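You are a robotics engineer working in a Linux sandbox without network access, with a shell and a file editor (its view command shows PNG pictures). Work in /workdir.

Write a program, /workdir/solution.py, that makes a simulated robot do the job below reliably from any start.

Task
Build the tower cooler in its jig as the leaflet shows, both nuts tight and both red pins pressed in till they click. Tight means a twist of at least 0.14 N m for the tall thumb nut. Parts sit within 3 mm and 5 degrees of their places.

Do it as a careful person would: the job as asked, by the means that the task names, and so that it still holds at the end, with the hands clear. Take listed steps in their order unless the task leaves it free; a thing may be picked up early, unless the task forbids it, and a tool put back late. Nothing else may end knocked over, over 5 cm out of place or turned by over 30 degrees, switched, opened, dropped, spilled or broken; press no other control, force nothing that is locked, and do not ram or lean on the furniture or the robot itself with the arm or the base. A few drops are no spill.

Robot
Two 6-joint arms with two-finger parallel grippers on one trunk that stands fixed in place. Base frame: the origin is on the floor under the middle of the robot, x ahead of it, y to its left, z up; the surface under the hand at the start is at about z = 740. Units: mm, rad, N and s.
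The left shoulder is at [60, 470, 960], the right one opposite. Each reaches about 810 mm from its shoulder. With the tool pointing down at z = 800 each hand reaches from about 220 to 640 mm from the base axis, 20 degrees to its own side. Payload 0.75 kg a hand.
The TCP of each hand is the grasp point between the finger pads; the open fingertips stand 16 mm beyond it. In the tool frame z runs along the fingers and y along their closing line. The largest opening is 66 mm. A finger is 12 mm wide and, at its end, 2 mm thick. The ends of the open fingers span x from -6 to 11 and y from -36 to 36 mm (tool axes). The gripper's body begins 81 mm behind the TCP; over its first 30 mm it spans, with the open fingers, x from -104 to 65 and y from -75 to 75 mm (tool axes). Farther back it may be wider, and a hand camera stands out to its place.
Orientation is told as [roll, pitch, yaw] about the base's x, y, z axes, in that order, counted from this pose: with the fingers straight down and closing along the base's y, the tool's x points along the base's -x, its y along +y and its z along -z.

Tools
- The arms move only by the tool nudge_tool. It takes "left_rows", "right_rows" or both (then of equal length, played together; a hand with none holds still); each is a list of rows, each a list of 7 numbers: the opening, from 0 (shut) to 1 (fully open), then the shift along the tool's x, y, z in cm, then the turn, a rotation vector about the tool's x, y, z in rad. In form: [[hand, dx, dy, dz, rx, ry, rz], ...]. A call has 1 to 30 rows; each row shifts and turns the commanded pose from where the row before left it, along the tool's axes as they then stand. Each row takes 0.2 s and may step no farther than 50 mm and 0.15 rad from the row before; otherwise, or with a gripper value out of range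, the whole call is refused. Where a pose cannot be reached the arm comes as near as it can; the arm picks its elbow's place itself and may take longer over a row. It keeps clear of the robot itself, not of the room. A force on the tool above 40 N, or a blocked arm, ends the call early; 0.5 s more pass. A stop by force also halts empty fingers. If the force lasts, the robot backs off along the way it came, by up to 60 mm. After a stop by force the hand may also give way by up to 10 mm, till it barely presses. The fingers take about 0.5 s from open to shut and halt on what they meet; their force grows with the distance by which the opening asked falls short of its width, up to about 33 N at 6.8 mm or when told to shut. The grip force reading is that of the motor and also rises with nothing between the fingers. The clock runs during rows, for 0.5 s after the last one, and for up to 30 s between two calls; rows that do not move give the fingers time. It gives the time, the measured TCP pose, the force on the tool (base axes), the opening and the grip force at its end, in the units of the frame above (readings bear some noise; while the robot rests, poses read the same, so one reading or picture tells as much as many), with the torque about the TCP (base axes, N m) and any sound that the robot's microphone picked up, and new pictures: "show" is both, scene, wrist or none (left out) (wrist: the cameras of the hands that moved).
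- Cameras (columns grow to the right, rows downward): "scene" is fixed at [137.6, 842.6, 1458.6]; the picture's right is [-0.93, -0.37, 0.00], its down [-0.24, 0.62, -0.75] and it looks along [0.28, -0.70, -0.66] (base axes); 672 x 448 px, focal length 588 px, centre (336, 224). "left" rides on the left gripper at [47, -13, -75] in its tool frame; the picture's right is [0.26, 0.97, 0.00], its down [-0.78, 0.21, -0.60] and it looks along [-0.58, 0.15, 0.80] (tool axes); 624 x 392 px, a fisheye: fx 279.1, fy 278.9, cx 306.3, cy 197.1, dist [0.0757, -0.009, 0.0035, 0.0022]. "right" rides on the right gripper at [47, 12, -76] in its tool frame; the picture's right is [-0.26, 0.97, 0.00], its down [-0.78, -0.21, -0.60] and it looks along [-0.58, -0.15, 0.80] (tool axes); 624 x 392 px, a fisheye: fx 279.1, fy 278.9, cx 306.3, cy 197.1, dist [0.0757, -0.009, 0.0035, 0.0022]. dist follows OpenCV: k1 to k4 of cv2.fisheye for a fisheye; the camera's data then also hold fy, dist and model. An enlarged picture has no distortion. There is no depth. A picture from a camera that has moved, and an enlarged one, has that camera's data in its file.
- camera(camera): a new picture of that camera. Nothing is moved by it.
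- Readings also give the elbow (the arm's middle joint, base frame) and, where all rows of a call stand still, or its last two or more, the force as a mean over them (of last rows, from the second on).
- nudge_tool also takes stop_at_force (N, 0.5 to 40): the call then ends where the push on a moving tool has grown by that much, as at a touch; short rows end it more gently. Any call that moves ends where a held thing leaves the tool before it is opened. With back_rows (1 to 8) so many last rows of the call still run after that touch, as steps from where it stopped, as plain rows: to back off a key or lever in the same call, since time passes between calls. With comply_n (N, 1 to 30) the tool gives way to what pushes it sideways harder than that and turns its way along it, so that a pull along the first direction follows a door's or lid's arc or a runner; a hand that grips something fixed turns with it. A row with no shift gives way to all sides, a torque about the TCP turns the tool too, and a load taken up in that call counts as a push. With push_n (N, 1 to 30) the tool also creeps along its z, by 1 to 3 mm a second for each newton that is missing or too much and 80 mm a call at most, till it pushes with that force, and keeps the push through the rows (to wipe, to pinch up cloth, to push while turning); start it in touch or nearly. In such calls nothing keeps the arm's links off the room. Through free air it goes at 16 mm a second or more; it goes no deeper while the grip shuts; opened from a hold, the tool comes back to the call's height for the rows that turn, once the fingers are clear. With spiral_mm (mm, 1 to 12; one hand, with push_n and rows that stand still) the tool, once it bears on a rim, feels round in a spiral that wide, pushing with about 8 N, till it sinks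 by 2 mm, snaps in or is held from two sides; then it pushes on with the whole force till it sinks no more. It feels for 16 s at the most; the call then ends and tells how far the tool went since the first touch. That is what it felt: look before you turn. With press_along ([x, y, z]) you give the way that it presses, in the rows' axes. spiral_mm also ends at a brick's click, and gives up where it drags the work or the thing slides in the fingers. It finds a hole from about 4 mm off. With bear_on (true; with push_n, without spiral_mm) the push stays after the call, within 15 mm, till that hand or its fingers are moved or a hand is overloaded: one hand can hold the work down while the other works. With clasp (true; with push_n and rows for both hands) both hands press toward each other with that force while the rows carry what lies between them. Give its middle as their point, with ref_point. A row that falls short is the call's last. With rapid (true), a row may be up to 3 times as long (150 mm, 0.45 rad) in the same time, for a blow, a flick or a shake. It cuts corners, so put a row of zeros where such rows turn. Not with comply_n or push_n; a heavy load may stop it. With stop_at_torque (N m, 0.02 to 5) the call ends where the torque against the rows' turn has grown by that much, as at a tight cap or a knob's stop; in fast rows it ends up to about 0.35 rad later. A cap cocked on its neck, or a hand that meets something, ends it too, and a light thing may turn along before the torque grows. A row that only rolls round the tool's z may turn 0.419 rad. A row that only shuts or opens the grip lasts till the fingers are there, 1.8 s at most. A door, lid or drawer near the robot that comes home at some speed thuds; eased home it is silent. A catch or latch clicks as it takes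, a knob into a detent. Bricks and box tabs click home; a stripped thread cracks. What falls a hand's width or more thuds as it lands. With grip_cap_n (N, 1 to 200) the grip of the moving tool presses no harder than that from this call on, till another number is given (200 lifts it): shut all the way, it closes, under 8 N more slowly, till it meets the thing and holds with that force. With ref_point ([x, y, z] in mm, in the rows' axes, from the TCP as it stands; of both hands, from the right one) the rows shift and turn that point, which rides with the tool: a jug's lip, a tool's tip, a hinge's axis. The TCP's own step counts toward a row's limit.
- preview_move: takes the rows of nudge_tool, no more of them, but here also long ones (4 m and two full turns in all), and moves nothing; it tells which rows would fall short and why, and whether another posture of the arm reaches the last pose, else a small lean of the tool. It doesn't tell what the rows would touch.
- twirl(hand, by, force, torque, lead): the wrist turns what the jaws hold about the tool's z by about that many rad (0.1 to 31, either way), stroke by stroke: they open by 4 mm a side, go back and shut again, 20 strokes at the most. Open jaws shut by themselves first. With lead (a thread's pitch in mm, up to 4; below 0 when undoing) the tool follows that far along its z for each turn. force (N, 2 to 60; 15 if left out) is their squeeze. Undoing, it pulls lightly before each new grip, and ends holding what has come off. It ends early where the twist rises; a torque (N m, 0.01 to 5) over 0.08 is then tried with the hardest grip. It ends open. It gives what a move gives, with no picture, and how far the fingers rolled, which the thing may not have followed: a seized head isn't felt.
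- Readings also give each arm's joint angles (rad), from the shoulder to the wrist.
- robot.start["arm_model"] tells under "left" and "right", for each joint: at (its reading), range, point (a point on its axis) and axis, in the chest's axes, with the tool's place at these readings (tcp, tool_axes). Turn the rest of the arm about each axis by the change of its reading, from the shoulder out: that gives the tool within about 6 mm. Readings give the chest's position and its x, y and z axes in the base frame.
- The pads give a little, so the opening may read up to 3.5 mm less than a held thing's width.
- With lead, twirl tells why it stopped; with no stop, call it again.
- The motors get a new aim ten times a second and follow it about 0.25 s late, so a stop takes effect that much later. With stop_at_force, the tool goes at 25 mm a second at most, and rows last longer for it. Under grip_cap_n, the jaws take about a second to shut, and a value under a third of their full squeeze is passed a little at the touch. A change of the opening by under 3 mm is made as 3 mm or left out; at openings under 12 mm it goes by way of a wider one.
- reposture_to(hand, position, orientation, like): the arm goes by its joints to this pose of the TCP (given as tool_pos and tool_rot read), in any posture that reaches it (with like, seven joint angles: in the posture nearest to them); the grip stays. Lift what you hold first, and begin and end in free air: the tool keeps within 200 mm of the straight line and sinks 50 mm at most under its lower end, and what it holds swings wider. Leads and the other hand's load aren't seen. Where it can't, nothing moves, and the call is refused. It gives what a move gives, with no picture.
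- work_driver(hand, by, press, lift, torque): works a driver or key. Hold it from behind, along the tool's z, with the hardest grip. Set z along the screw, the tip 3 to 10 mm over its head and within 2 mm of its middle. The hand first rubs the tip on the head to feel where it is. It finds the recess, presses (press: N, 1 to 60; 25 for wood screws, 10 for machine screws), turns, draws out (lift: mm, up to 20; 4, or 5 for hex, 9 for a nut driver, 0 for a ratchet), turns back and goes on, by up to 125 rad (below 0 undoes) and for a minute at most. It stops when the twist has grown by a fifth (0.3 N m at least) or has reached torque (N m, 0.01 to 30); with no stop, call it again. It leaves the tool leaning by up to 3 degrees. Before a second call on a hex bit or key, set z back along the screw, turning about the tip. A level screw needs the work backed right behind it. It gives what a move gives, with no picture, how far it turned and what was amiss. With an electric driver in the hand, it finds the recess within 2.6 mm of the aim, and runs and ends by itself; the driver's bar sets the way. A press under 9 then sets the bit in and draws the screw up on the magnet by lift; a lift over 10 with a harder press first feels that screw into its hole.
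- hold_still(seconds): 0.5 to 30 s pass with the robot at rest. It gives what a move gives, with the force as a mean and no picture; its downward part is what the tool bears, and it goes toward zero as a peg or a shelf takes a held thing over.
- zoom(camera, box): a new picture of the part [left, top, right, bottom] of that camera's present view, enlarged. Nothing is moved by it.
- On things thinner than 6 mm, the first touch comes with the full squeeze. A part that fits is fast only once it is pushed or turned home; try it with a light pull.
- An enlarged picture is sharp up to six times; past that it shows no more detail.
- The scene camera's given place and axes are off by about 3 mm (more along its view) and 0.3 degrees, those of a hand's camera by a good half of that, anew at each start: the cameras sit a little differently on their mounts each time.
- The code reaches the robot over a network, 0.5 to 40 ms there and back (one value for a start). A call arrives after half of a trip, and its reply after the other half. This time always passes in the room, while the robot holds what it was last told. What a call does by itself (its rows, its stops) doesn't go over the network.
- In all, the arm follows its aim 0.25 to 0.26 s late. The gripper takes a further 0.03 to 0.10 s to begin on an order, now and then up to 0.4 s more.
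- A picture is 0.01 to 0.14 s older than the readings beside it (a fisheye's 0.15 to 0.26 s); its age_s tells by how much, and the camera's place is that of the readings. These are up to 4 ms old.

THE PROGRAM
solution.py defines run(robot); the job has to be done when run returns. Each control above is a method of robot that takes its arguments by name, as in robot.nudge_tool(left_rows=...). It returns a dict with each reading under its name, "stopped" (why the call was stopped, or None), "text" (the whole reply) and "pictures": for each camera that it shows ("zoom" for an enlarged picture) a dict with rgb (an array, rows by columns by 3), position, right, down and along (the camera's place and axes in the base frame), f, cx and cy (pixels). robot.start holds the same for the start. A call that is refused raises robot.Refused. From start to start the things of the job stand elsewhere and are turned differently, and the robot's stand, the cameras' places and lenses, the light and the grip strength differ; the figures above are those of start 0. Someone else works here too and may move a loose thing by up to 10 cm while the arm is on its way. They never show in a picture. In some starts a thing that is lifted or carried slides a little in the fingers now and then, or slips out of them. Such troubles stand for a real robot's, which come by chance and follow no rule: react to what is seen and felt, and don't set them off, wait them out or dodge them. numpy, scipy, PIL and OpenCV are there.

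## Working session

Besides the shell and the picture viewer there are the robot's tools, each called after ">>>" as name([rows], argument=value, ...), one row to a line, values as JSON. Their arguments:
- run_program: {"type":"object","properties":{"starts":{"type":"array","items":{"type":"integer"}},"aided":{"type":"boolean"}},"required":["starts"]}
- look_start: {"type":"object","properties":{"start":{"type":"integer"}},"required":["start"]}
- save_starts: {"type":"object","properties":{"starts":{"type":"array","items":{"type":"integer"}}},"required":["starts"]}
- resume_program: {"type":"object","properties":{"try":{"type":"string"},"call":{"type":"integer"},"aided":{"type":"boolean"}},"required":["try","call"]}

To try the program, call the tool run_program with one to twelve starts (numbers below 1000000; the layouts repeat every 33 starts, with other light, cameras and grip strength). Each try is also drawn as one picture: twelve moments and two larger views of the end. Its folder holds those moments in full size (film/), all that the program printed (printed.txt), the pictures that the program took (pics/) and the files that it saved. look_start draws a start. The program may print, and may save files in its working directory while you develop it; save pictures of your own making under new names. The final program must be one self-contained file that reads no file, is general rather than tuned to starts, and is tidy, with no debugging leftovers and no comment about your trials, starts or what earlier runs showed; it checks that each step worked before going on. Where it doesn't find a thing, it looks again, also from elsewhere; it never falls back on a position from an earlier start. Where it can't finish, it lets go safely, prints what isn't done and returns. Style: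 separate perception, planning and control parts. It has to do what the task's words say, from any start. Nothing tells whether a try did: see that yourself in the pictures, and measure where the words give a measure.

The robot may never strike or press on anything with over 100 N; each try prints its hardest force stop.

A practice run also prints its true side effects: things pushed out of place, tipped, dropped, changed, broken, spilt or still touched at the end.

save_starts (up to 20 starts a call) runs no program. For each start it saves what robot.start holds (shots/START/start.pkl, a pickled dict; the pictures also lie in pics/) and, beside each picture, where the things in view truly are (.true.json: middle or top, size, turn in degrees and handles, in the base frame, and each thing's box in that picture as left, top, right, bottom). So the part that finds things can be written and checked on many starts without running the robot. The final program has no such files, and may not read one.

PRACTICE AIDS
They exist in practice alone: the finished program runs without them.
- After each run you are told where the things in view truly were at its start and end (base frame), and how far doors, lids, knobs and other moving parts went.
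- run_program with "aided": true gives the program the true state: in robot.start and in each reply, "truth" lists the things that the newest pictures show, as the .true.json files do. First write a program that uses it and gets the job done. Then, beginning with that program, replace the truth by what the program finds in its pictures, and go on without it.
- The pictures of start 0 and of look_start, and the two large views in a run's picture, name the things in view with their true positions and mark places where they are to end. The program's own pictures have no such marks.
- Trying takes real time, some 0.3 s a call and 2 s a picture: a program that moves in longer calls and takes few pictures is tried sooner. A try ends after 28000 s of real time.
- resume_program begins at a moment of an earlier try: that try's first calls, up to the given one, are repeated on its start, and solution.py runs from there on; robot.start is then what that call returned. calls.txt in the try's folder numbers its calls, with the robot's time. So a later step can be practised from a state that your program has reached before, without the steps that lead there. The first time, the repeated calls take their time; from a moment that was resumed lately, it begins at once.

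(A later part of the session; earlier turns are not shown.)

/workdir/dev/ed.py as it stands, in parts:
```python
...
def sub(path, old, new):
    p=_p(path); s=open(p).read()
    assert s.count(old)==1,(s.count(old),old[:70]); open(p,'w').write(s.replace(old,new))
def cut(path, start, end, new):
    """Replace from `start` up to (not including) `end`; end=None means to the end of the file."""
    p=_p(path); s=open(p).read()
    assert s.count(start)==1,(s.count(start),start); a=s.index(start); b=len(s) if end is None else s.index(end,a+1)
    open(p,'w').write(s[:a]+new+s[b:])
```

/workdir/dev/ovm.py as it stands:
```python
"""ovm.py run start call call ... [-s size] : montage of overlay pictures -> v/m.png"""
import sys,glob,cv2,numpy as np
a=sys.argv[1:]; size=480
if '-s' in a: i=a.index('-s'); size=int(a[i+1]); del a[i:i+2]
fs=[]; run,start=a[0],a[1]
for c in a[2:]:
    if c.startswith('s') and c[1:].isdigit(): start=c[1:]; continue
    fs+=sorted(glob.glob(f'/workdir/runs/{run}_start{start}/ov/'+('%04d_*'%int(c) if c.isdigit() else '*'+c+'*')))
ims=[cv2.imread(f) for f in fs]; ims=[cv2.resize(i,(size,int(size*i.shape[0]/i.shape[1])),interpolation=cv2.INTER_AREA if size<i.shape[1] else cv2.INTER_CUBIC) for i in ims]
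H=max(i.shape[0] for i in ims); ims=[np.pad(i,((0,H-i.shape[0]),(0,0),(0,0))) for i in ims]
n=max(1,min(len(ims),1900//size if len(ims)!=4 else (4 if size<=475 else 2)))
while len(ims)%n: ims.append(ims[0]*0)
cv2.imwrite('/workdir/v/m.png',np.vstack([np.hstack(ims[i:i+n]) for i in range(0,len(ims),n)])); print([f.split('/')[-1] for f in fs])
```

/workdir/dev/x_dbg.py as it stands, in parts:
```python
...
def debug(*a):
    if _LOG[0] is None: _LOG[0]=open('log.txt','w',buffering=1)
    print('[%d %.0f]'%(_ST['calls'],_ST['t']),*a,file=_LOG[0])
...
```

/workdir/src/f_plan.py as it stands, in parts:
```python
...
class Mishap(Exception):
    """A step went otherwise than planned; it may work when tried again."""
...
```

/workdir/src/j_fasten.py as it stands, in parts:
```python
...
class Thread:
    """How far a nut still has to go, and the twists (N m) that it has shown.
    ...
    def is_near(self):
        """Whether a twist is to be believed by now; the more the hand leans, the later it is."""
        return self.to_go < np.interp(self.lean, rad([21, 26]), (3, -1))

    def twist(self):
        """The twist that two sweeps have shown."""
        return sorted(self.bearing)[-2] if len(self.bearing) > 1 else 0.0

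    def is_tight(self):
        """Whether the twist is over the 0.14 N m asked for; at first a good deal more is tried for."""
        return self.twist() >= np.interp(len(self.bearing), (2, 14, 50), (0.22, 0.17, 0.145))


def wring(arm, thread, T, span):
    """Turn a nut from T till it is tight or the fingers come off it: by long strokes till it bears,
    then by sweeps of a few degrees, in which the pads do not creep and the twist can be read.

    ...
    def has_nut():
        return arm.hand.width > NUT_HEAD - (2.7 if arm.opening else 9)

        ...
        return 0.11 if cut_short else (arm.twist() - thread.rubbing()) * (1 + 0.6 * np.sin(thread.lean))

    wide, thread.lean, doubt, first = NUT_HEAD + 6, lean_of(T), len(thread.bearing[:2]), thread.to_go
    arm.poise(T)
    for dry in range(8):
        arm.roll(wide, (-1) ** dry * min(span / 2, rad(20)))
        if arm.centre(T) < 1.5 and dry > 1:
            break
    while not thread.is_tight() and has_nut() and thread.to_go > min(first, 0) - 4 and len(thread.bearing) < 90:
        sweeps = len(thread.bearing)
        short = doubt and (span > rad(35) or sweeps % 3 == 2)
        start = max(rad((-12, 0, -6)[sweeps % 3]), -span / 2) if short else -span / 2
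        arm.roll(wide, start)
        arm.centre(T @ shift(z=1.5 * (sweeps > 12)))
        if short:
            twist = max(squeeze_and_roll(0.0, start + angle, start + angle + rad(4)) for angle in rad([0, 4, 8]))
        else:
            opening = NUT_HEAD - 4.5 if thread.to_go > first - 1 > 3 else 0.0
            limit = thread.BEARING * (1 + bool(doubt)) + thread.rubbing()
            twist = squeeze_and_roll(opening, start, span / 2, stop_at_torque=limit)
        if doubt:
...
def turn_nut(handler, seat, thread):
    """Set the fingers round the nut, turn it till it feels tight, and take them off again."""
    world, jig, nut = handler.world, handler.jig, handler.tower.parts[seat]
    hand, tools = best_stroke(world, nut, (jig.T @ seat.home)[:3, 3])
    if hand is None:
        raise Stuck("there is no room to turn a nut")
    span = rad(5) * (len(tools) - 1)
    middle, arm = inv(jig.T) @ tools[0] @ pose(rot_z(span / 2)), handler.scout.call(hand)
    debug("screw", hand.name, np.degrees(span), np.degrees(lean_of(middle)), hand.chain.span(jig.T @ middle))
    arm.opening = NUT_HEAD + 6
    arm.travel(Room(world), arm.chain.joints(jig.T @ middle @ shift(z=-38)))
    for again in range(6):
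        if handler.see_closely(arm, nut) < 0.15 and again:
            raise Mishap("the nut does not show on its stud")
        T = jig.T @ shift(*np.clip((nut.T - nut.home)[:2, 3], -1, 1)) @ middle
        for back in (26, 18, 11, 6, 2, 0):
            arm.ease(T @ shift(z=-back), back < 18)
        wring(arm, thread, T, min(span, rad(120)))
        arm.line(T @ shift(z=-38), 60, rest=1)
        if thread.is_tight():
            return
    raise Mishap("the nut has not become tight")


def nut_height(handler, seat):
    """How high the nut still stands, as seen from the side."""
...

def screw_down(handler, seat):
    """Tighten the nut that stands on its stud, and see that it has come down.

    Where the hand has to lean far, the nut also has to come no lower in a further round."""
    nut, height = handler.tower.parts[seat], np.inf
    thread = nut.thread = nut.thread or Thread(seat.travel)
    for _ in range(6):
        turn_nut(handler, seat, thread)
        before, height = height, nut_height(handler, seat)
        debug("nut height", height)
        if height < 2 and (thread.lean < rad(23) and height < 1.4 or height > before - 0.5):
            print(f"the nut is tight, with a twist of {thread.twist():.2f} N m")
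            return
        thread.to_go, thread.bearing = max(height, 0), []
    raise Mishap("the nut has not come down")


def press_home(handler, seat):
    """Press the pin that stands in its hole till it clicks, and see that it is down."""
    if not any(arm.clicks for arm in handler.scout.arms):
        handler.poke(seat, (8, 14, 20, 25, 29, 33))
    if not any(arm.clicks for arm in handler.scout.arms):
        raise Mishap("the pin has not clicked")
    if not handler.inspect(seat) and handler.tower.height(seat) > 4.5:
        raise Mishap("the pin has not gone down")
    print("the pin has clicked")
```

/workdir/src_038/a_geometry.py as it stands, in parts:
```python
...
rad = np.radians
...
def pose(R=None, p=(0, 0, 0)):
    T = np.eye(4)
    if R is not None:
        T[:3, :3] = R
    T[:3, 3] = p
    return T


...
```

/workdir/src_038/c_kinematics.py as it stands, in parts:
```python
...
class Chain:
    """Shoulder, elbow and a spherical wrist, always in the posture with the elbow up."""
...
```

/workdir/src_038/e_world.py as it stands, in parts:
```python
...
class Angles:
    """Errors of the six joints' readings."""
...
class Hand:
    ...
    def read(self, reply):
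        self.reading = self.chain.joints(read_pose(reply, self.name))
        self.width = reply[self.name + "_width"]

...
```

```bash
cd /workdir; grep wrung runs/040_start181/log.txt | awk 'NR>95 && NR<330' | sed 's/wrung//; s/False//; s/  */ /g' | awk '{printf "%s %s %s:%s w%s z%s | ", $1,$3,$4,$5,$6,$NF; if (NR%4==0) print ""}' | tr -d '[]'; ls runs/040_start181/ov | head -30 | tr '\n' ' '
```

```text
586 1.87 20:0.101 w20.8 z-0.15 | 588 1.83 20:0.032 w20.5 z-0.35 | 590 1.78 20:0.095 w20.8 z0.13 | 592 1.73 20:0.102 w21.0 z | 
594 1.69 20:0.042 w20.5 z0.21 | 596 1.64 20:0.083 w21.0 z0.91 | 598 1.59 20:0.054 w20.5 z-0.06 | 600 1.55 20:0.076 w21.0 z0.96 | 
602 1.5 20:0.068 w20.5 z | 604 1.45 20:0.114 w20.8 z0.57 | 606 1.41 20:0.066 w20.5 z0.54 | 608 1.36 20:0.058 w20.8 z0.49 | 
610 1.31 20:0.08 w21.0 z-0.04 | 612 1.27 20:0.118 w20.5 z0.16 | 614 1.22 20:0.048 w21.0 z0.83 | 616 1.17 20:0.127 w20.5 z-0.07 | 
618 1.13 20:0.069 w20.8 z | 620 1.08 20:0.034 w20.8 z-1.21 | 622 1.03 20:0.059 w20.5 z-1.69 | 624 0.99 20:0.075 w21.0 z | 
626 0.94 20:0.052 w20.5 z-1.08 | 628 0.89 20:0.085 w21.0 z-0.45 | 630 0.85 20:0.102 w20.5 z0.26 | 632 0.8 20:0.085 w20.8 z0.31 | 
634 0.75 20:0.082 w20.5 z0.79 | 636 0.71 20:0.036 w20.5 z-1.01 | 638 0.66 20:0.067 w21.0 z-0.38 | 640 0.61 20:0.078 w20.5 z-0.13 | 
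642 0.57 20:0.058 w21.0 z0.06 | 644 0.52 20:0.078 w20.5 z-0.21 | 646 0.47 20:0.1 w21.0 z-0.23 | 648 0.43 20:0.102 w20.5 z-1.36 | 
650 0.38 20:0.055 w20.8 z | 652 0.33 20:0.06 w20.8 z0.46 | 654 0.29 20:0.078 w20.8 z0.38 | 656 0.24 20:0.101 w20.8 z0.37 | 
658 0.2 20:0.239 w20.8 z-0.38 | 660 0.15 20:0.24 w20.8 z | 662 0.1 20:0.215 w20.8 z-0.87 | 664 0.06 20:0.225 w20.8 z-0.57 | 
666 0.01 20:0.201 w20.8 z-0.47 | 668 -0.04 20:0.276 w20.8 z-0.16 | 670 -0.08 20:0.22 w20.8 z-0.22 | 672 -0.13 20:0.216 w20.5 z-0.33 | 
674 -0.18 20:0.25 w20.5 z0.54 | 676 -0.22 20:0.217 w20.8 z0.16 | 678 -0.27 20:0.222 w20.8 z-0.63 | 680 -0.32 20:0.163 w20.5 z-0.94 | 
682 -0.36 20:0.197 w20.8 z-0.26 | 684 -0.41 20:0.171 w20.8 z-0.31 | 686 -0.46 20:0.188 w20.8 z | 688 -0.5 20:0.183 w20.5 z-1.54 | 
690 -0.55 20:0.161 w20.8 z0.03 | 692 -0.6 20:0.171 w20.5 z0.18 | 694 -0.64 20:0.159 w20.8 z0.38 | 696 -0.69 20:0.265 w20.5 z0.58 | 
698 -0.74 20:0.225 w20.8 z-0.08 | 700 -0.78 20:0.145 w20.5 z | 702 -0.83 20:0.185 w20.5 z1.19 | 704 -0.88 20:0.17 w20.8 z-0.55 | 
706 -0.92 20:0.204 w20.5 z0.12 | 708 -0.97 20:0.134 w20.5 z-0.42 | 710 -1.02 20:0.173 w20.5 z0.14 | 712 -1.06 20:0.168 w20.5 z-0.49 | 
714 -1.11 20:0.211 w20.5 z-0.24 | 716 -1.16 4:0.038 w21.5 z0.14 | 717 -1.17 4:-0.043 w21.0 z | 718 -1.17 4:0.076 w20.8 z0.03 | 
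720 -1.18 20:0.128 w20.5 z-1.34 | 722 -1.23 20:0.145 w20.5 z0.11 | 724 -1.28 4:-0.004 w21.5 z-0.02 | 725 -1.29 4:-0.124 w21.0 z-0.03 | 
726 -1.3 4:0.013 w20.8 z-0.17 | 728 -1.31 20:0.151 w20.5 z0.05 | 730 -1.35 20:0.115 w20.8 z-0.16 | 732 -1.4 4:-0.09 w21.0 z-0.87 | 
733 -1.41 4:0.066 w20.8 z-1.03 | 734 -1.42 4:0.047 w20.5 z-0.75 | 736 -1.43 20:0.131 w20.5 z-0.74 | 738 -1.47 20:0.132 w20.5 z-0.58 | 
740 -1.52 20:0.179 w20.5 z-1.11 | 742 -1.57 4:-0.053 w21.5 z-0.69 | 743 -1.58 4:-0.004 w21.0 z-0.69 | 744 -1.59 4:0.102 w20.5 z-0.81 | 
746 -1.59 20:0.151 w20.5 z-0.28 | 748 -1.64 20:0.172 w20.5 z-0.68 | 750 -1.69 4:0.0 w21.5 z0.93 | 751 -1.7 4:-0.034 w21.0 z | 
752 -1.71 4:-0.039 w20.8 z1.14 | 754 -1.72 20:0.159 w20.8 z0.97 | 756 -1.76 20:0.128 w20.8 z0.83 | 758 -1.81 4:0.008 w21.5 z0.63 | 
759 -1.82 4:0.023 w21.0 z0.48 | 760 -1.83 4:-0.026 w20.8 z0.57 | 762 -1.84 20:0.194 w20.8 z1.36 | 764 -1.88 20:0.17 w20.8 z0.82 | 
766 -1.93 4:-0.021 w21.5 z0.33 | 767 -1.94 4:0.011 w21.0 z0.24 | 768 -1.95 4:-0.024 w20.8 z0.21 | 770 -1.96 20:0.159 w20.8 z0.95 | 
772 -2.0 20:0.11 w20.5 z1.29 | 774 -2.05 4:0.022 w21.5 z1.59 | 775 -2.06 4:-0.011 w21.2 z1.58 | 776 -2.07 4:-0.044 w20.8 z1.57 | 
778 -2.08 20:0.142 w20.8 z0.91 | 780 -2.13 20:0.155 w20.8 z1.19 | 782 -2.17 20:0.129 w20.8 z0.76 | 784 -2.22 4:0.039 w21.5 z0.41 | 
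785 -2.23 4:0.02 w21.0 z0.13 | 786 -2.24 4:0.018 w20.8 z0.12 | 788 -2.25 20:0.137 w20.8 z | 790 -2.29 20:0.161 w20.8 z | 
792 -2.34 4:0.016 w21.5 z0.94 | 793 -2.35 4:-0.038 w21.0 z0.89 | 794 -2.36 4:-0.019 w20.8 z1.29 | 812 0 20:0.127 w20.5 z-0.66 | 
814 -0.05 20:0.091 w20.5 z-1.68 | 816 -0.09 20:0.118 w20.5 z-2.33 | 818 -0.14 20:0.094 w20.5 z-2.15 | 820 -0.19 20:0.086 w20.5 z-1.81 | 
822 -0.23 20:0.12 w20.8 z-1.62 | 824 -0.28 20:0.103 w20.8 z-1.33 | 826 -0.33 20:0.045 w20.8 z0.13 | 828 -0.37 20:0.141 w20.8 z-0.79 | 
830 -0.42 20:0.108 w20.8 z-0.24 | 832 -0.47 20:0.116 w20.8 z-0.85 | 834 -0.51 20:0.109 w20.5 z-0.98 | 836 -0.56 20:0.119 w20.8 z0.62 | 
838 -0.61 20:0.089 w20.8 z-1.04 | 840 -0.65 20:0.176 w20.8 z-0.32 | 842 -0.7 20:0.093 w20.5 z-0.01 | 844 -0.75 20:0.081 w20.8 z-0.03 | 
846 -0.79 20:0.117 w20.8 z0.46 | 848 -0.84 20:0.067 w20.5 z-0.58 | 850 -0.89 20:0.04 w20.5 z0.37 | 852 -0.93 20:0.081 w20.8 z-0.88 | 
854 -0.98 20:0.051 w20.5 z-0.63 | 856 -1.03 20:0.067 w20.5 z-0.51 | 858 -1.07 20:0.091 w20.8 z | 860 -1.12 20:0.145 w20.8 z-0.06 | 
862 -1.16 20:0.116 w20.8 z-0.49 | 864 -1.21 20:0.083 w20.8 z0.01 | 866 -1.26 20:0.104 w20.8 z | 868 -1.3 20:0.11 w20.8 z-0.07 | 
870 -1.35 20:0.079 w20.8 z-1.03 | 872 -1.4 4:0.051 w21.2 z-0.87 | 873 -1.41 4:0.093 w21.2 z-0.71 | 874 -1.42 4:0.029 w20.8 z-0.93 | 
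876 -1.43 20:0.082 w20.8 z-1.05 | 878 -1.47 20:0.119 w20.8 z-0.67 | 880 -1.52 20:0.062 w20.5 z-0.04 | 882 -1.57 20:0.122 w20.8 z | 
884 -1.61 20:0.081 w20.8 z-0.31 | 886 -1.66 4:0.089 w21.5 z | 887 -1.67 4:0.004 w21.2 z-0.45 | 888 -1.68 4:0.04 w21.0 z-0.48 | 
890 -1.69 20:0.12 w20.8 z-0.23 | 892 -1.73 20:0.091 w20.8 z0.56 | 894 -1.78 20:0.111 w20.8 z0.21 | 896 -1.83 20:0.102 w20.8 z0.05 | 
898 -1.87 20:0.085 w20.8 z-0.52 | 900 -1.92 4:0.062 w21.5 z0.28 | 901 -1.93 4:0.097 w21.2 z-0.31 | 902 -1.94 4:-0.038 w21.0 z0.25 | 
904 -1.95 20:0.079 w20.8 z-0.01 | 906 -1.99 20:0.087 w20.8 z0.22 | 908 -2.04 20:0.083 w20.8 z-0.32 | 910 -2.09 20:0.071 w20.8 z0.33 | 
912 -2.13 20:0.108 w20.8 z0.85 | 914 -2.18 4:0.053 w21.5 z0.32 | 915 -2.19 4:0.106 w21.2 z0.36 | 916 -2.2 4:0.029 w21.0 z0.21 | 
918 -2.21 20:0.044 w20.8 z-0.42 | 920 -2.26 20:0.062 w20.8 z-0.21 | 922 -2.3 20:0.032 w20.8 z0.03 | 924 -2.35 20:0.054 w20.8 z | 
926 -2.4 20:0.066 w20.8 z1.17 | 928 -2.44 4:0.031 w21.5 z0.88 | 929 -2.45 4:-0.079 w21.2 z0.93 | 930 -2.46 4:-0.001 w21.0 z0.62 | 
932 -2.47 20:0.062 w20.8 z-0.03 | 934 -2.52 20:0.123 w20.5 z1.13 | 936 -2.56 20:0.075 w20.8 z1.63 | 938 -2.61 20:0.086 w20.8 z | 
940 -2.66 20:0.113 w20.8 z0.41 | 942 -2.7 4:0.06 w21.5 z0.56 | 943 -2.71 4:0.029 w21.2 z0.66 | 944 -2.72 4:0.013 w21.0 z0.64 | 
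946 -2.73 20:0.081 w20.8 z-0.94 | 948 -2.78 20:0.039 w20.8 z-0.06 | 950 -2.82 20:0.084 w20.8 z0.01 | 952 -2.87 20:0.031 w20.8 z0.13 | 
954 -2.92 20:0.069 w20.8 z0.59 | 956 -2.96 4:0.02 w21.5 z-0.29 | 957 -2.97 4:0.048 w21.2 z-0.09 | 958 -2.98 4:-0.007 w21.0 z0.42 | 
960 -2.99 20:0.098 w20.8 z | 962 -3.04 20:0.001 w20.8 z0.19 | 964 -3.08 20:0.078 w20.8 z0.98 | 966 -3.13 20:0.026 w20.8 z0.57 | 
968 -3.18 20:0.049 w20.8 z0.63 | 970 -3.22 4:0.04 w21.5 z-0.04 | 971 -3.23 4:0.081 w21.2 z0.12 | 972 -3.24 4:0.085 w21.0 z | 
974 -3.25 20:0.053 w20.8 z-1.21 | 976 -3.3 20:-0.011 w20.8 z0.01 | 978 -3.35 20:-0.017 w20.8 z | 980 -3.39 20:0.051 w20.8 z0.82 | 
982 -3.44 20:0.047 w20.8 z0.61 | 984 -3.49 4:0.096 w21.8 z1.06 | 985 -3.49 4:0.038 w21.2 z1.16 | 986 -3.5 4:0.006 w21.0 z1.26 | 
988 -3.51 20:0.067 w20.8 z0.93 | 990 -3.56 20:0.051 w20.8 z0.98 | 992 -3.61 20:-0.017 w20.8 z1.63 | 994 -3.65 20:0.056 w20.8 z0.72 | 
996 -3.7 20:0.082 w20.8 z0.54 | 998 -3.75 4:0.043 w21.5 z0.75 | 999 -3.76 4:0.028 w21.2 z0.75 | 1000 -3.77 4:0.07 w21.0 z0.78 | 
1002 -3.77 20:0.022 w20.8 z0.42 | 1004 -3.82 20:0.084 w20.8 z0.53 | 1006 -3.87 20:0.066 w20.8 z0.53 | 1008 -3.91 20:0.057 w20.8 z1.03 | 
1010 -3.96 20:0.039 w20.8 z1.16 | 1026 -4.01 4:0.102 w21.2 z-1.03 | 1027 -4.02 4:0.096 w21.2 z-1.08 | 1028 -4.03 4:0.046 w21.0 z-0.73 | 
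1030 -4.04 20:0.035 w20.8 z-0.87 | 1032 -4.08 20:0.038 w20.5 z-0.81 | 1034 -4.13 20:0.015 w20.8 z0.04 | 1036 -4.18 20:0.051 w20.8 z-0.19 | 
1038 -4.22 4:0.057 w21.2 z-0.88 | 1039 -4.23 4:-0.008 w21.2 z-1.01 | 0324_pick1.jpg 0341_pick2.jpg 0360_pick3.jpg 0369_over4.jpg 0373_over5.jpg 0380_over6.jpg 0383_seated7.jpg 0385_pick8.jpg 0798_gauge9.jpg 0800_pick0.jpg 1013_pick1.jpg 1229_pick2.jpg 1243_pick3.jpg 1255_pick4.jpg 1270_pick5.jpg 1289_seated6.jpg 1291_pick7.jpg 1304_pick8.jpg 1317_pick9.jpg 1329_pick0.jpg 1341_pick1.jpg 1354_pick2.jpg 1369_seated3.jpg 1371_pick4.jpg 1383_pick5.jpg 1395_pick6.jpg 1408_pick7.jpg 1420_pick8.jpg 1432_pick9.jpg 1450_seated0.jpg 
```

```bash
cd /workdir; grep -h "EXTRA" runs/03[5-9]_start*/log.txt runs/040_start*/log.txt | grep -o "'heard': [^}]*" | sed 's/[0-9.]\+/N/g' | sort | uniq -c; grep EXTRA runs/040_start181/log.txt | cut -c1-200 | head; grep wrung runs/040_start181/log.txt | awk 'NR>120 && NR%9==0' | cut -c1-130; tail -3 runs/040_start181/calls.txt | cut -c1-200; ls runs/040_start181; python3 dev/ovm.py 040 181 385 798 800 1013 1289 1450 -s 520
```

```text
     58 'heard': 'snap'
      1 'heard': 'thud', 'stopped in row N (left hand)': 'the held thing left the tool; the commanded pose is now the measured one'
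      1 'heard': 'thud', 'stopped in row N (right hand)': 'the held thing left the tool; the commanded pose is now the measured one'
[646 926] wrung 0.47 20 0.1 21.0 29.0 [-0.9  0.3 -0.1] False [ 0.16 -0.01 -0.23]
[664 952] wrung 0.06 20 0.225 20.8 28.7 [ 0.2 -0.9  3.9] False [ 1.05  0.66 -0.57]
[682 976] wrung -0.36 20 0.197 20.8 28.7 [ 1.4 -1.6  0.2] False [-0.52  0.06 -0.26]
[700 1000] wrung -0.78 20 0.145 20.5 29.4 [ 3.5 -2.6 -0.2] False [-0.11  0.3  -0.1 ]
[717 1022] wrung -1.17 4 -0.043 21.0 28.6 [ 0.1 -1.3  1.5] False [0.75 0.01 0.1 ]
[732 1041] wrung -1.4 4 -0.09 21.0 28.9 [ 2.3 -2.7  4.1] False [ 2.07  0.22 -0.87]
[746 1057] wrung -1.59 20 0.151 20.5 29.6 [ 2.8 -4.2  4.4] False [ 1.26  0.37 -0.28]
[760 1073] wrung -1.83 4 -0.026 20.8 29.2 [-2.6  2.2  1.2] False [-1.27 -0.11  0.57]
[775 1091] wrung -2.06 4 -0.011 21.2 28.7 [-0.8 -0.3  1.8] False [-1.76 -0.09  1.58]
[790 1108] wrung -2.29 20 0.161 20.8 28.4 [ 0.  -1.5  1.2] False [-0.93 -0.04  0.2 ]
[822 1150] wrung -0.23 20 0.12 20.8 29.3 [ 2.6 -2.1  1.3] False [ 1.21  0.94 -1.62]
[840 1174] wrung -0.65 20 0.176 20.8 28.5 [ 0.7 -1.  -0.1] False [ 0.71  0.33 -0.32]
[858 1199] wrung -1.07 20 0.091 20.8 29.4 [ 1.8 -2.6  1. ] False [ 0.45  0.36 -0.8 ]
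[874 1219] wrung -1.42 4 0.029 20.8 29.1 [-1.2  0.7  0. ] False [ 1.99  0.81 -0.93]
[890 1240] wrung -1.69 20 0.12 20.8 28.8 [-1.   0.5  0.2] False [ 0.66  0.34 -0.23]
[906 1260] wrung -1.99 20 0.087 20.8 28.7 [ 2.  -4.1  0.1] False [ 0.11 -0.24  0.22]
[922 1282] wrung -2.3 20 0.032 20.8 29.2 [-3.5  2.   0.6] False [0.47 0.46 0.03]
[938 1302] wrung -2.61 20 0.086 20.8 28.8 [ 4.4 -3.5  1.2] False [-1.07 -0.14  1.2 ]
[954 1321] wrung -2.92 20 0.069 20.8 28.6 [-5.8  4.7 -0.4] False [-1.67 -0.63  0.59]
[970 1341] wrung -3.22 4 0.04 21.5 29.1 [-4.9  3.4  0.9] False [-0.84 -0.32 -0.04]
[985 1359] wrung -3.49 4 0.038 21.2 29.4 [ 2.7 -3.3  3.6] False [-1.15 -0.11  1.16]
[1000 1378] wrung -3.77 4 0.07 21.0 29.7 [-3.7  3.7  0.5] False [-2.04 -0.42  0.78]
[1030 1409] wrung -4.04 20 0.035 20.8 28.6 [ 3.8 -4.5  1.8] False [ 1.85  0.51 -0.87]
[1046 1430] wrung -4.34 20 0.028 20.8 29.0 [ 0.7 -0.3 -0.9] False [1.73 0.46 0.16]
[1062 1450] wrung -4.65 20 0.086 20.8 28.6 [0.1 0.6 0.2] False [-1.38  0.16  0.53]
[1077 1468] wrung -4.92 4 0.076 21.2 28.9 [ 1.1 -2.   1.7] False [-1.57  0.49  0.81]
[1092 1486] wrung -5.19 4 0.094 21.0 29.0 [ 4.1 -2.1  0.7] False [-1.38 -0.1   0.26]
[1108 1506] wrung -5.46 20 0.095 21.0 28.9 [-2.3  2.4 -0.4] False [-2.2   0.15  1.22]
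[1123 1524] wrung -5.73 4 0.062 21.2 28.5 [ 1.5 -2.7  2. ] False [-2.05 -0.12  0.83]
[1138 1542] wrung -5.96 20 0.102 21.0 29.1 [0.  0.5 0. ] False [-2.52 -0.1   1.36]
[1153 1560] wrung -6.23 4 0.068 21.2 28.8 [ 0.2 -0.1  1.7] False [-1.82 -0.18  1.06]
[1168 1577] wrung -6.47 20 0.102 21.0 29.7 [-1.   0.   1.2] False [-2.33 -0.08  0.68]
[1182 1594] wrung -6.7 4 0.064 21.0 29.5 [-2.5  2.2 -0.2] False [-2.45 -0.85  0.77]
[1198 1614] wrung -6.97 4 0.17 21.2 28.6 [-4.8  3.   0. ] False [-2.29  0.33  0.05]
[1212 1630] wrung -7.17 20 0.103 21.0 29.3 [ 1.6 -2.1  3.1] False [-2.45 -0.06  1.19]
[1226 1647] wrung -7.4 4 0.133 21.0 28.9 [-2.1  1.8 -0.2] False [-2.88 -0.3   1.05]
2013 2307.1 s nudge_tool
2014 2313.6 s nudge_tool
2015 2315.4 s nudge_tool
arm.pkl
calls.txt
ck_06.pkl
film
film.png
log.txt
ov
pics
printed.txt
raw
solution.py
['0385_pick8.jpg', '0798_gauge9.jpg', '0800_pick0.jpg', '1013_pick1.jpg', '1289_seated6.jpg', '1450_seated0.jpg']
```

View /workdir/v/m.png

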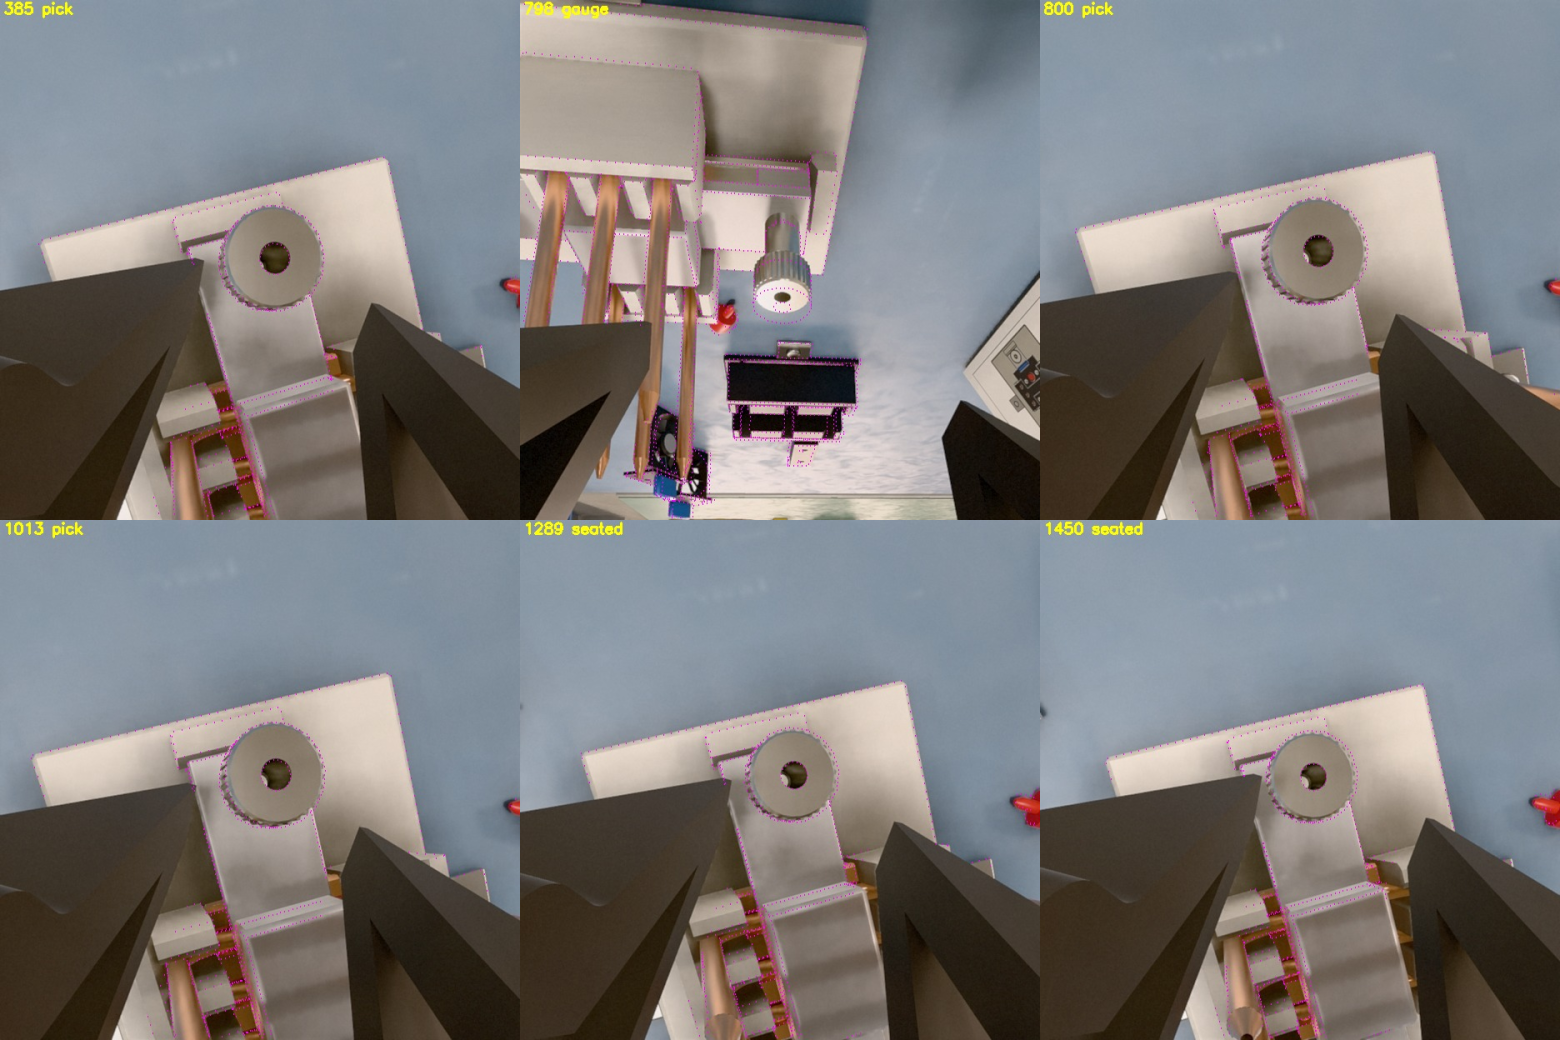

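```bash
cd /workdir; cat > /tmp/d7.py <<'E'
exec(open('/workdir/dev/lib.py').read())
A=pickle.load(open('/workdir/runs/040_start181/arm.pkl','rb'))
wr={int(l[1:].split()[0]):float(l.split()[4]) for l in open('/workdir/runs/040_start181/log.txt') if 'wrung' in l}
ch=Chain('left',Angles()); R=[]
for call,name,cmd,goal,rd,hd,tr,F,Tq,load in A:
    if name=='left' and 390<call<1230:
        z=ch.pose(rd)[:3,2]; R.append((call,wr.get(call,0),-np.dot(Tq,z),*np.degrees(cmd-rd),np.degrees(rd[5]),*Tq))
R=np.array(R)
for a in range(396,1230,40):
    s=(R[:,0]>=a)&(R[:,0]<a+40); L=R[s&(R[:,1]==20)]; O=R[s&(R[:,1]==0)]
    if len(L) and len(O): print(a,'long tw %.3f lag6 %.2f lag45 %.2f %.2f q6 %.1f'%(L[:,2].mean(),L[:,8].mean(),L[:,6].mean(),L[:,7].mean(),L[:,9].mean()),L[:,10:].mean(0).round(2),'| open tw %.3f lag6 %.2f'%(np.median(O[:,2]),np.median(O[:,8])),np.median(O[:,10:],0).round(2))
E
python3 /tmp/d7.py
```

```text
396 long tw 0.053 lag6 -0.26 lag45 -0.15 0.14 q6 -169.6 [-0.05  0.02  0.03] | open tw -0.001 lag6 0.79 [ 0.02  0.02 -0.01]
436 long tw 0.076 lag6 -0.64 lag45 -0.11 0.22 q6 -169.3 [-0.08  0.08  0.02] | open tw 0.013 lag6 0.71 [0.   0.02 0.  ]
476 long tw 0.065 lag6 -0.63 lag45 -0.11 0.23 q6 -169.3 [-0.01  0.11  0.03] | open tw -0.014 lag6 0.64 [0.   0.02 0.  ]
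516 long tw 0.070 lag6 -0.73 lag45 -0.08 0.30 q6 -169.2 [-0.03  0.1   0.03] | open tw -0.011 lag6 0.65 [ 0.02 -0.01  0.  ]
556 long tw 0.077 lag6 -0.76 lag45 -0.08 0.32 q6 -169.1 [-0.08  0.07  0.03] | open tw 0.007 lag6 0.68 [-0.03  0.    0.  ]
596 long tw 0.077 lag6 -0.79 lag45 -0.02 0.22 q6 -169.1 [-0.09  0.07  0.02] | open tw 0.002 lag6 0.61 [-0.  0.  0.]
636 long tw 0.145 lag6 -1.10 lag45 -0.13 0.27 q6 -168.8 [-0.04  0.09  0.12] | open tw 0.014 lag6 0.56 [ 0.   -0.    0.01]
676 long tw 0.186 lag6 -1.16 lag45 -0.19 0.39 q6 -168.7 [-0.02  0.07  0.18] | open tw -0.002 lag6 0.62 [-0.    0.02  0.  ]
716 long tw 0.146 lag6 -1.01 lag45 -0.14 0.36 q6 -168.9 [-0.05  0.01  0.14] | open tw 0.000 lag6 0.61 [-0.02 -0.01 -0.01]
756 long tw 0.148 lag6 -1.05 lag45 -0.10 0.30 q6 -168.9 [-0.05  0.    0.15] | open tw -0.008 lag6 0.58 [ 0.04  0.03 -0.01]
796 long tw 0.105 lag6 -0.96 lag45 -0.05 0.35 q6 -168.9 [-0.04  0.04  0.09] | open tw -0.006 lag6 0.25 [ 0.   -0.01  0.  ]
836 long tw 0.095 lag6 -0.79 lag45 -0.17 0.28 q6 -169.1 [-0.05  0.01  0.08] | open tw 0.006 lag6 0.59 [ 0.01 -0.01  0.01]
876 long tw 0.094 lag6 -0.78 lag45 -0.10 0.36 q6 -169.1 [-0.04  0.04  0.07] | open tw -0.011 lag6 0.63 [0.03 0.05 0.  ]
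916 long tw 0.068 lag6 -0.58 lag45 -0.12 0.30 q6 -169.3 [-0.04  0.    0.06] | open tw -0.011 lag6 0.73 [ 0.   -0.02  0.  ]
956 long tw 0.038 lag6 -0.67 lag45 -0.07 0.45 q6 -169.2 [0.03 0.05 0.04] | open tw -0.013 lag6 0.62 [0.02 0.01 0.  ]
996 long tw 0.049 lag6 -0.67 lag45 -0.10 0.60 q6 -169.2 [0.01 0.05 0.04] | open tw -0.008 lag6 0.42 [ 0.02  0.01 -0.  ]
1036 long tw 0.044 lag6 -0.65 lag45 0.01 0.66 q6 -169.2 [-0.04 -0.01  0.04] | open tw -0.016 lag6 0.55 [ 0.    0.04 -0.01]
1076 long tw 0.068 lag6 -0.70 lag45 -0.05 0.52 q6 -169.2 [-0.    0.01  0.07] | open tw -0.023 lag6 0.41 [ 0.04  0.06 -0.02]
1116 long tw 0.087 lag6 -0.86 lag45 -0.05 0.54 q6 -169.0 [0.01 0.04 0.09] | open tw -0.017 lag6 0.68 [ 0.    0.03 -0.  ]
1156 long tw 0.094 lag6 -0.94 lag45 -0.03 0.52 q6 -168.9 [-0.01  0.02  0.1 ] | open tw -0.010 lag6 0.59 [-0.05  0.1  -0.01]
1196 long tw 0.109 lag6 -0.88 lag45 -0.06 0.63 q6 -169.0 [-0.01  0.    0.12] | open tw -0.005 lag6 0.59 [-0.05  0.03 -0.01]
```

```bash
cd /workdir; cat > /tmp/e.py <<'E'
from ed import *
sub('j_fasten','''rad([21, 26]), (3, -1))''','''rad([21, 26]), (3, 1))''')
sub('j_fasten','''        return self.twist() >= np.interp(len(self.bearing), (2, 14, 50), (0.22, 0.17, 0.145))
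''','''        return self.twist() >= np.interp(len(self.bearing), (2, 14, 50), (0.22, 0.17, 0.145))

    def is_spent(self):
        """Whether there is nothing to be gained by more sweeps."""
        return self.is_tight() or len(self.bearing) >= 80
''')
sub('j_fasten','''    while not thread.is_tight() and has_nut() and thread.to_go > min(first, 0) - 4 and len(thread.bearing) < 90:
        sweeps = len(thread.bearing)
        short = doubt and (span > rad(35) or sweeps % 3 == 2)
        start = max(rad((-12, 0, -6)[sweeps % 3]), -span / 2) if short else -span / 2
''','''    while not thread.is_spent() and has_nut() and thread.to_go > min(first, 0) - 3:
        sweeps = len(thread.bearing)
        short = doubt and (span > rad(35) or sweeps % 2)
        start = np.clip(rad((-12, 0, -6)[sweeps % 3]), -span / 2, span / 2 - rad(12)) if short else -span / 2
''')
sub('j_fasten','''        if thread.is_tight():
            return
''','''        if thread.is_spent():
            return
''')
cut('j_fasten','def screw_down','def press_home','''def screw_down(handler, seat):
    """Tighten the nut that stands on its stud, and see that it is down, or nearly so and comes no lower."""
    nut, height = handler.tower.parts[seat], np.inf
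    thread = nut.thread = nut.thread or Thread(seat.travel)
    for _ in range(6):
        turn_nut(handler, seat, thread)
        before, height = height, nut_height(handler, seat)
        debug("nut height", height)
        if height < (2 if height > before - 0.5 else 1.4):
            state = "tight" if thread.is_tight() else "down, but may not be tight"
            print(f"the nut is {state}, with a twist of {thread.twist():.2f} N m")
            return
        thread.to_go, thread.bearing = height, []
    raise Mishap("the nut has not come down")


''')
E
cd dev; PYTHONPATH=. python3 /tmp/e.py; cd ..; rm -f resume.txt; python3 dev/build.py x_dbg.py x_run1.py; python3 dev/names.py; sed -n 32,85p src/j_fasten.py
```

```text
3300 lines
once: ['__getattr__', '__repr__', 'persistent_id', 'persistent_load', 'reducer_override']
attr? ['append', 'min']
        return self.twist() >= np.interp(len(self.bearing), (2, 14, 50), (0.22, 0.17, 0.145))

    def is_spent(self):
        """Whether there is nothing to be gained by more sweeps."""
        return self.is_tight() or len(self.bearing) >= 80


def wring(arm, thread, T, span):
    """Turn a nut from T till it is tight or the fingers come off it: by long strokes till it bears,
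    then by sweeps of a few degrees, in which the pads do not creep and the twist can be read.

    Its first turn is made with a gentle grip."""
    def has_nut():
        return arm.hand.width > NUT_HEAD - (2.7 if arm.opening else 9)

    def squeeze_and_roll(opening, start, end, **options):
        if not has_nut():
            return 0.0
        cut_short = arm.roll(opening, end, **options)["stopped"] or not has_nut()
        debug("wrung", round(thread.to_go, 2), round(np.degrees(end - start)), round(arm.twist(), 3), arm.hand.width, arm.reply[arm.name + "_grasp_force"], arm.force(), bool(cut_short), carry(inv(T), arm.hand.where()[:3, 3]))
        thread.to_go -= thread.PITCH * (0.4 if cut_short else 0.95) * np.cos(thread.lean) * (end - start) / (2 * np.pi)
        return 0.11 if cut_short else (arm.twist() - thread.rubbing()) * (1 + 0.6 * np.sin(thread.lean))

    wide, thread.lean, doubt, first = NUT_HEAD + 6, lean_of(T), len(thread.bearing[:2]), thread.to_go
    arm.poise(T)
    for dry in range(8):
        arm.roll(wide, (-1) ** dry * min(span / 2, rad(20)))
        if arm.centre(T) < 1.5 and dry > 1:
            break
    while not thread.is_spent() and has_nut() and thread.to_go > min(first, 0) - 3:
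        sweeps = len(thread.bearing)
        short = doubt and (span > rad(35) or sweeps % 2)
        start = np.clip(rad((-12, 0, -6)[sweeps % 3]), -span / 2, span / 2 - rad(12)) if short else -span / 2
        arm.roll(wide, start)
        arm.centre(T @ shift(z=1.5 * (sweeps > 12)))
        if short:
            twist = max(squeeze_and_roll(0.0, start + angle, start + angle + rad(4)) for angle in rad([0, 4, 8]))
        else:
            opening = NUT_HEAD - 4.5 if thread.to_go > first - 1 > 3 else 0.0
            limit = thread.BEARING * (1 + bool(doubt)) + thread.rubbing()
            twist = squeeze_and_roll(opening, start, span / 2, stop_at_torque=limit)
        if doubt:
            doubt = 2 if twist > thread.FREE_RUNNING else doubt - 1
            thread.bearing = thread.bearing + [twist] if doubt or thread.to_go < 0.5 else []
        elif thread.is_near() and (twist > 0.1 or arm.hand.width < NUT_HEAD - 3 or thread.to_go < -1.2):
            doubt = 1
        elif thread.to_go > 1:
            thread.running.append(arm.twist())
    arm.roll(wide, 0.0)
    debug("twists", round(thread.to_go, 2), round(thread.rubbing(), 2), np.round(thread.bearing, 2))


def turn_nut(handler, seat, thread):
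    """Set the fingers round the nut, turn it till it feels tight, and take them off again."""
```

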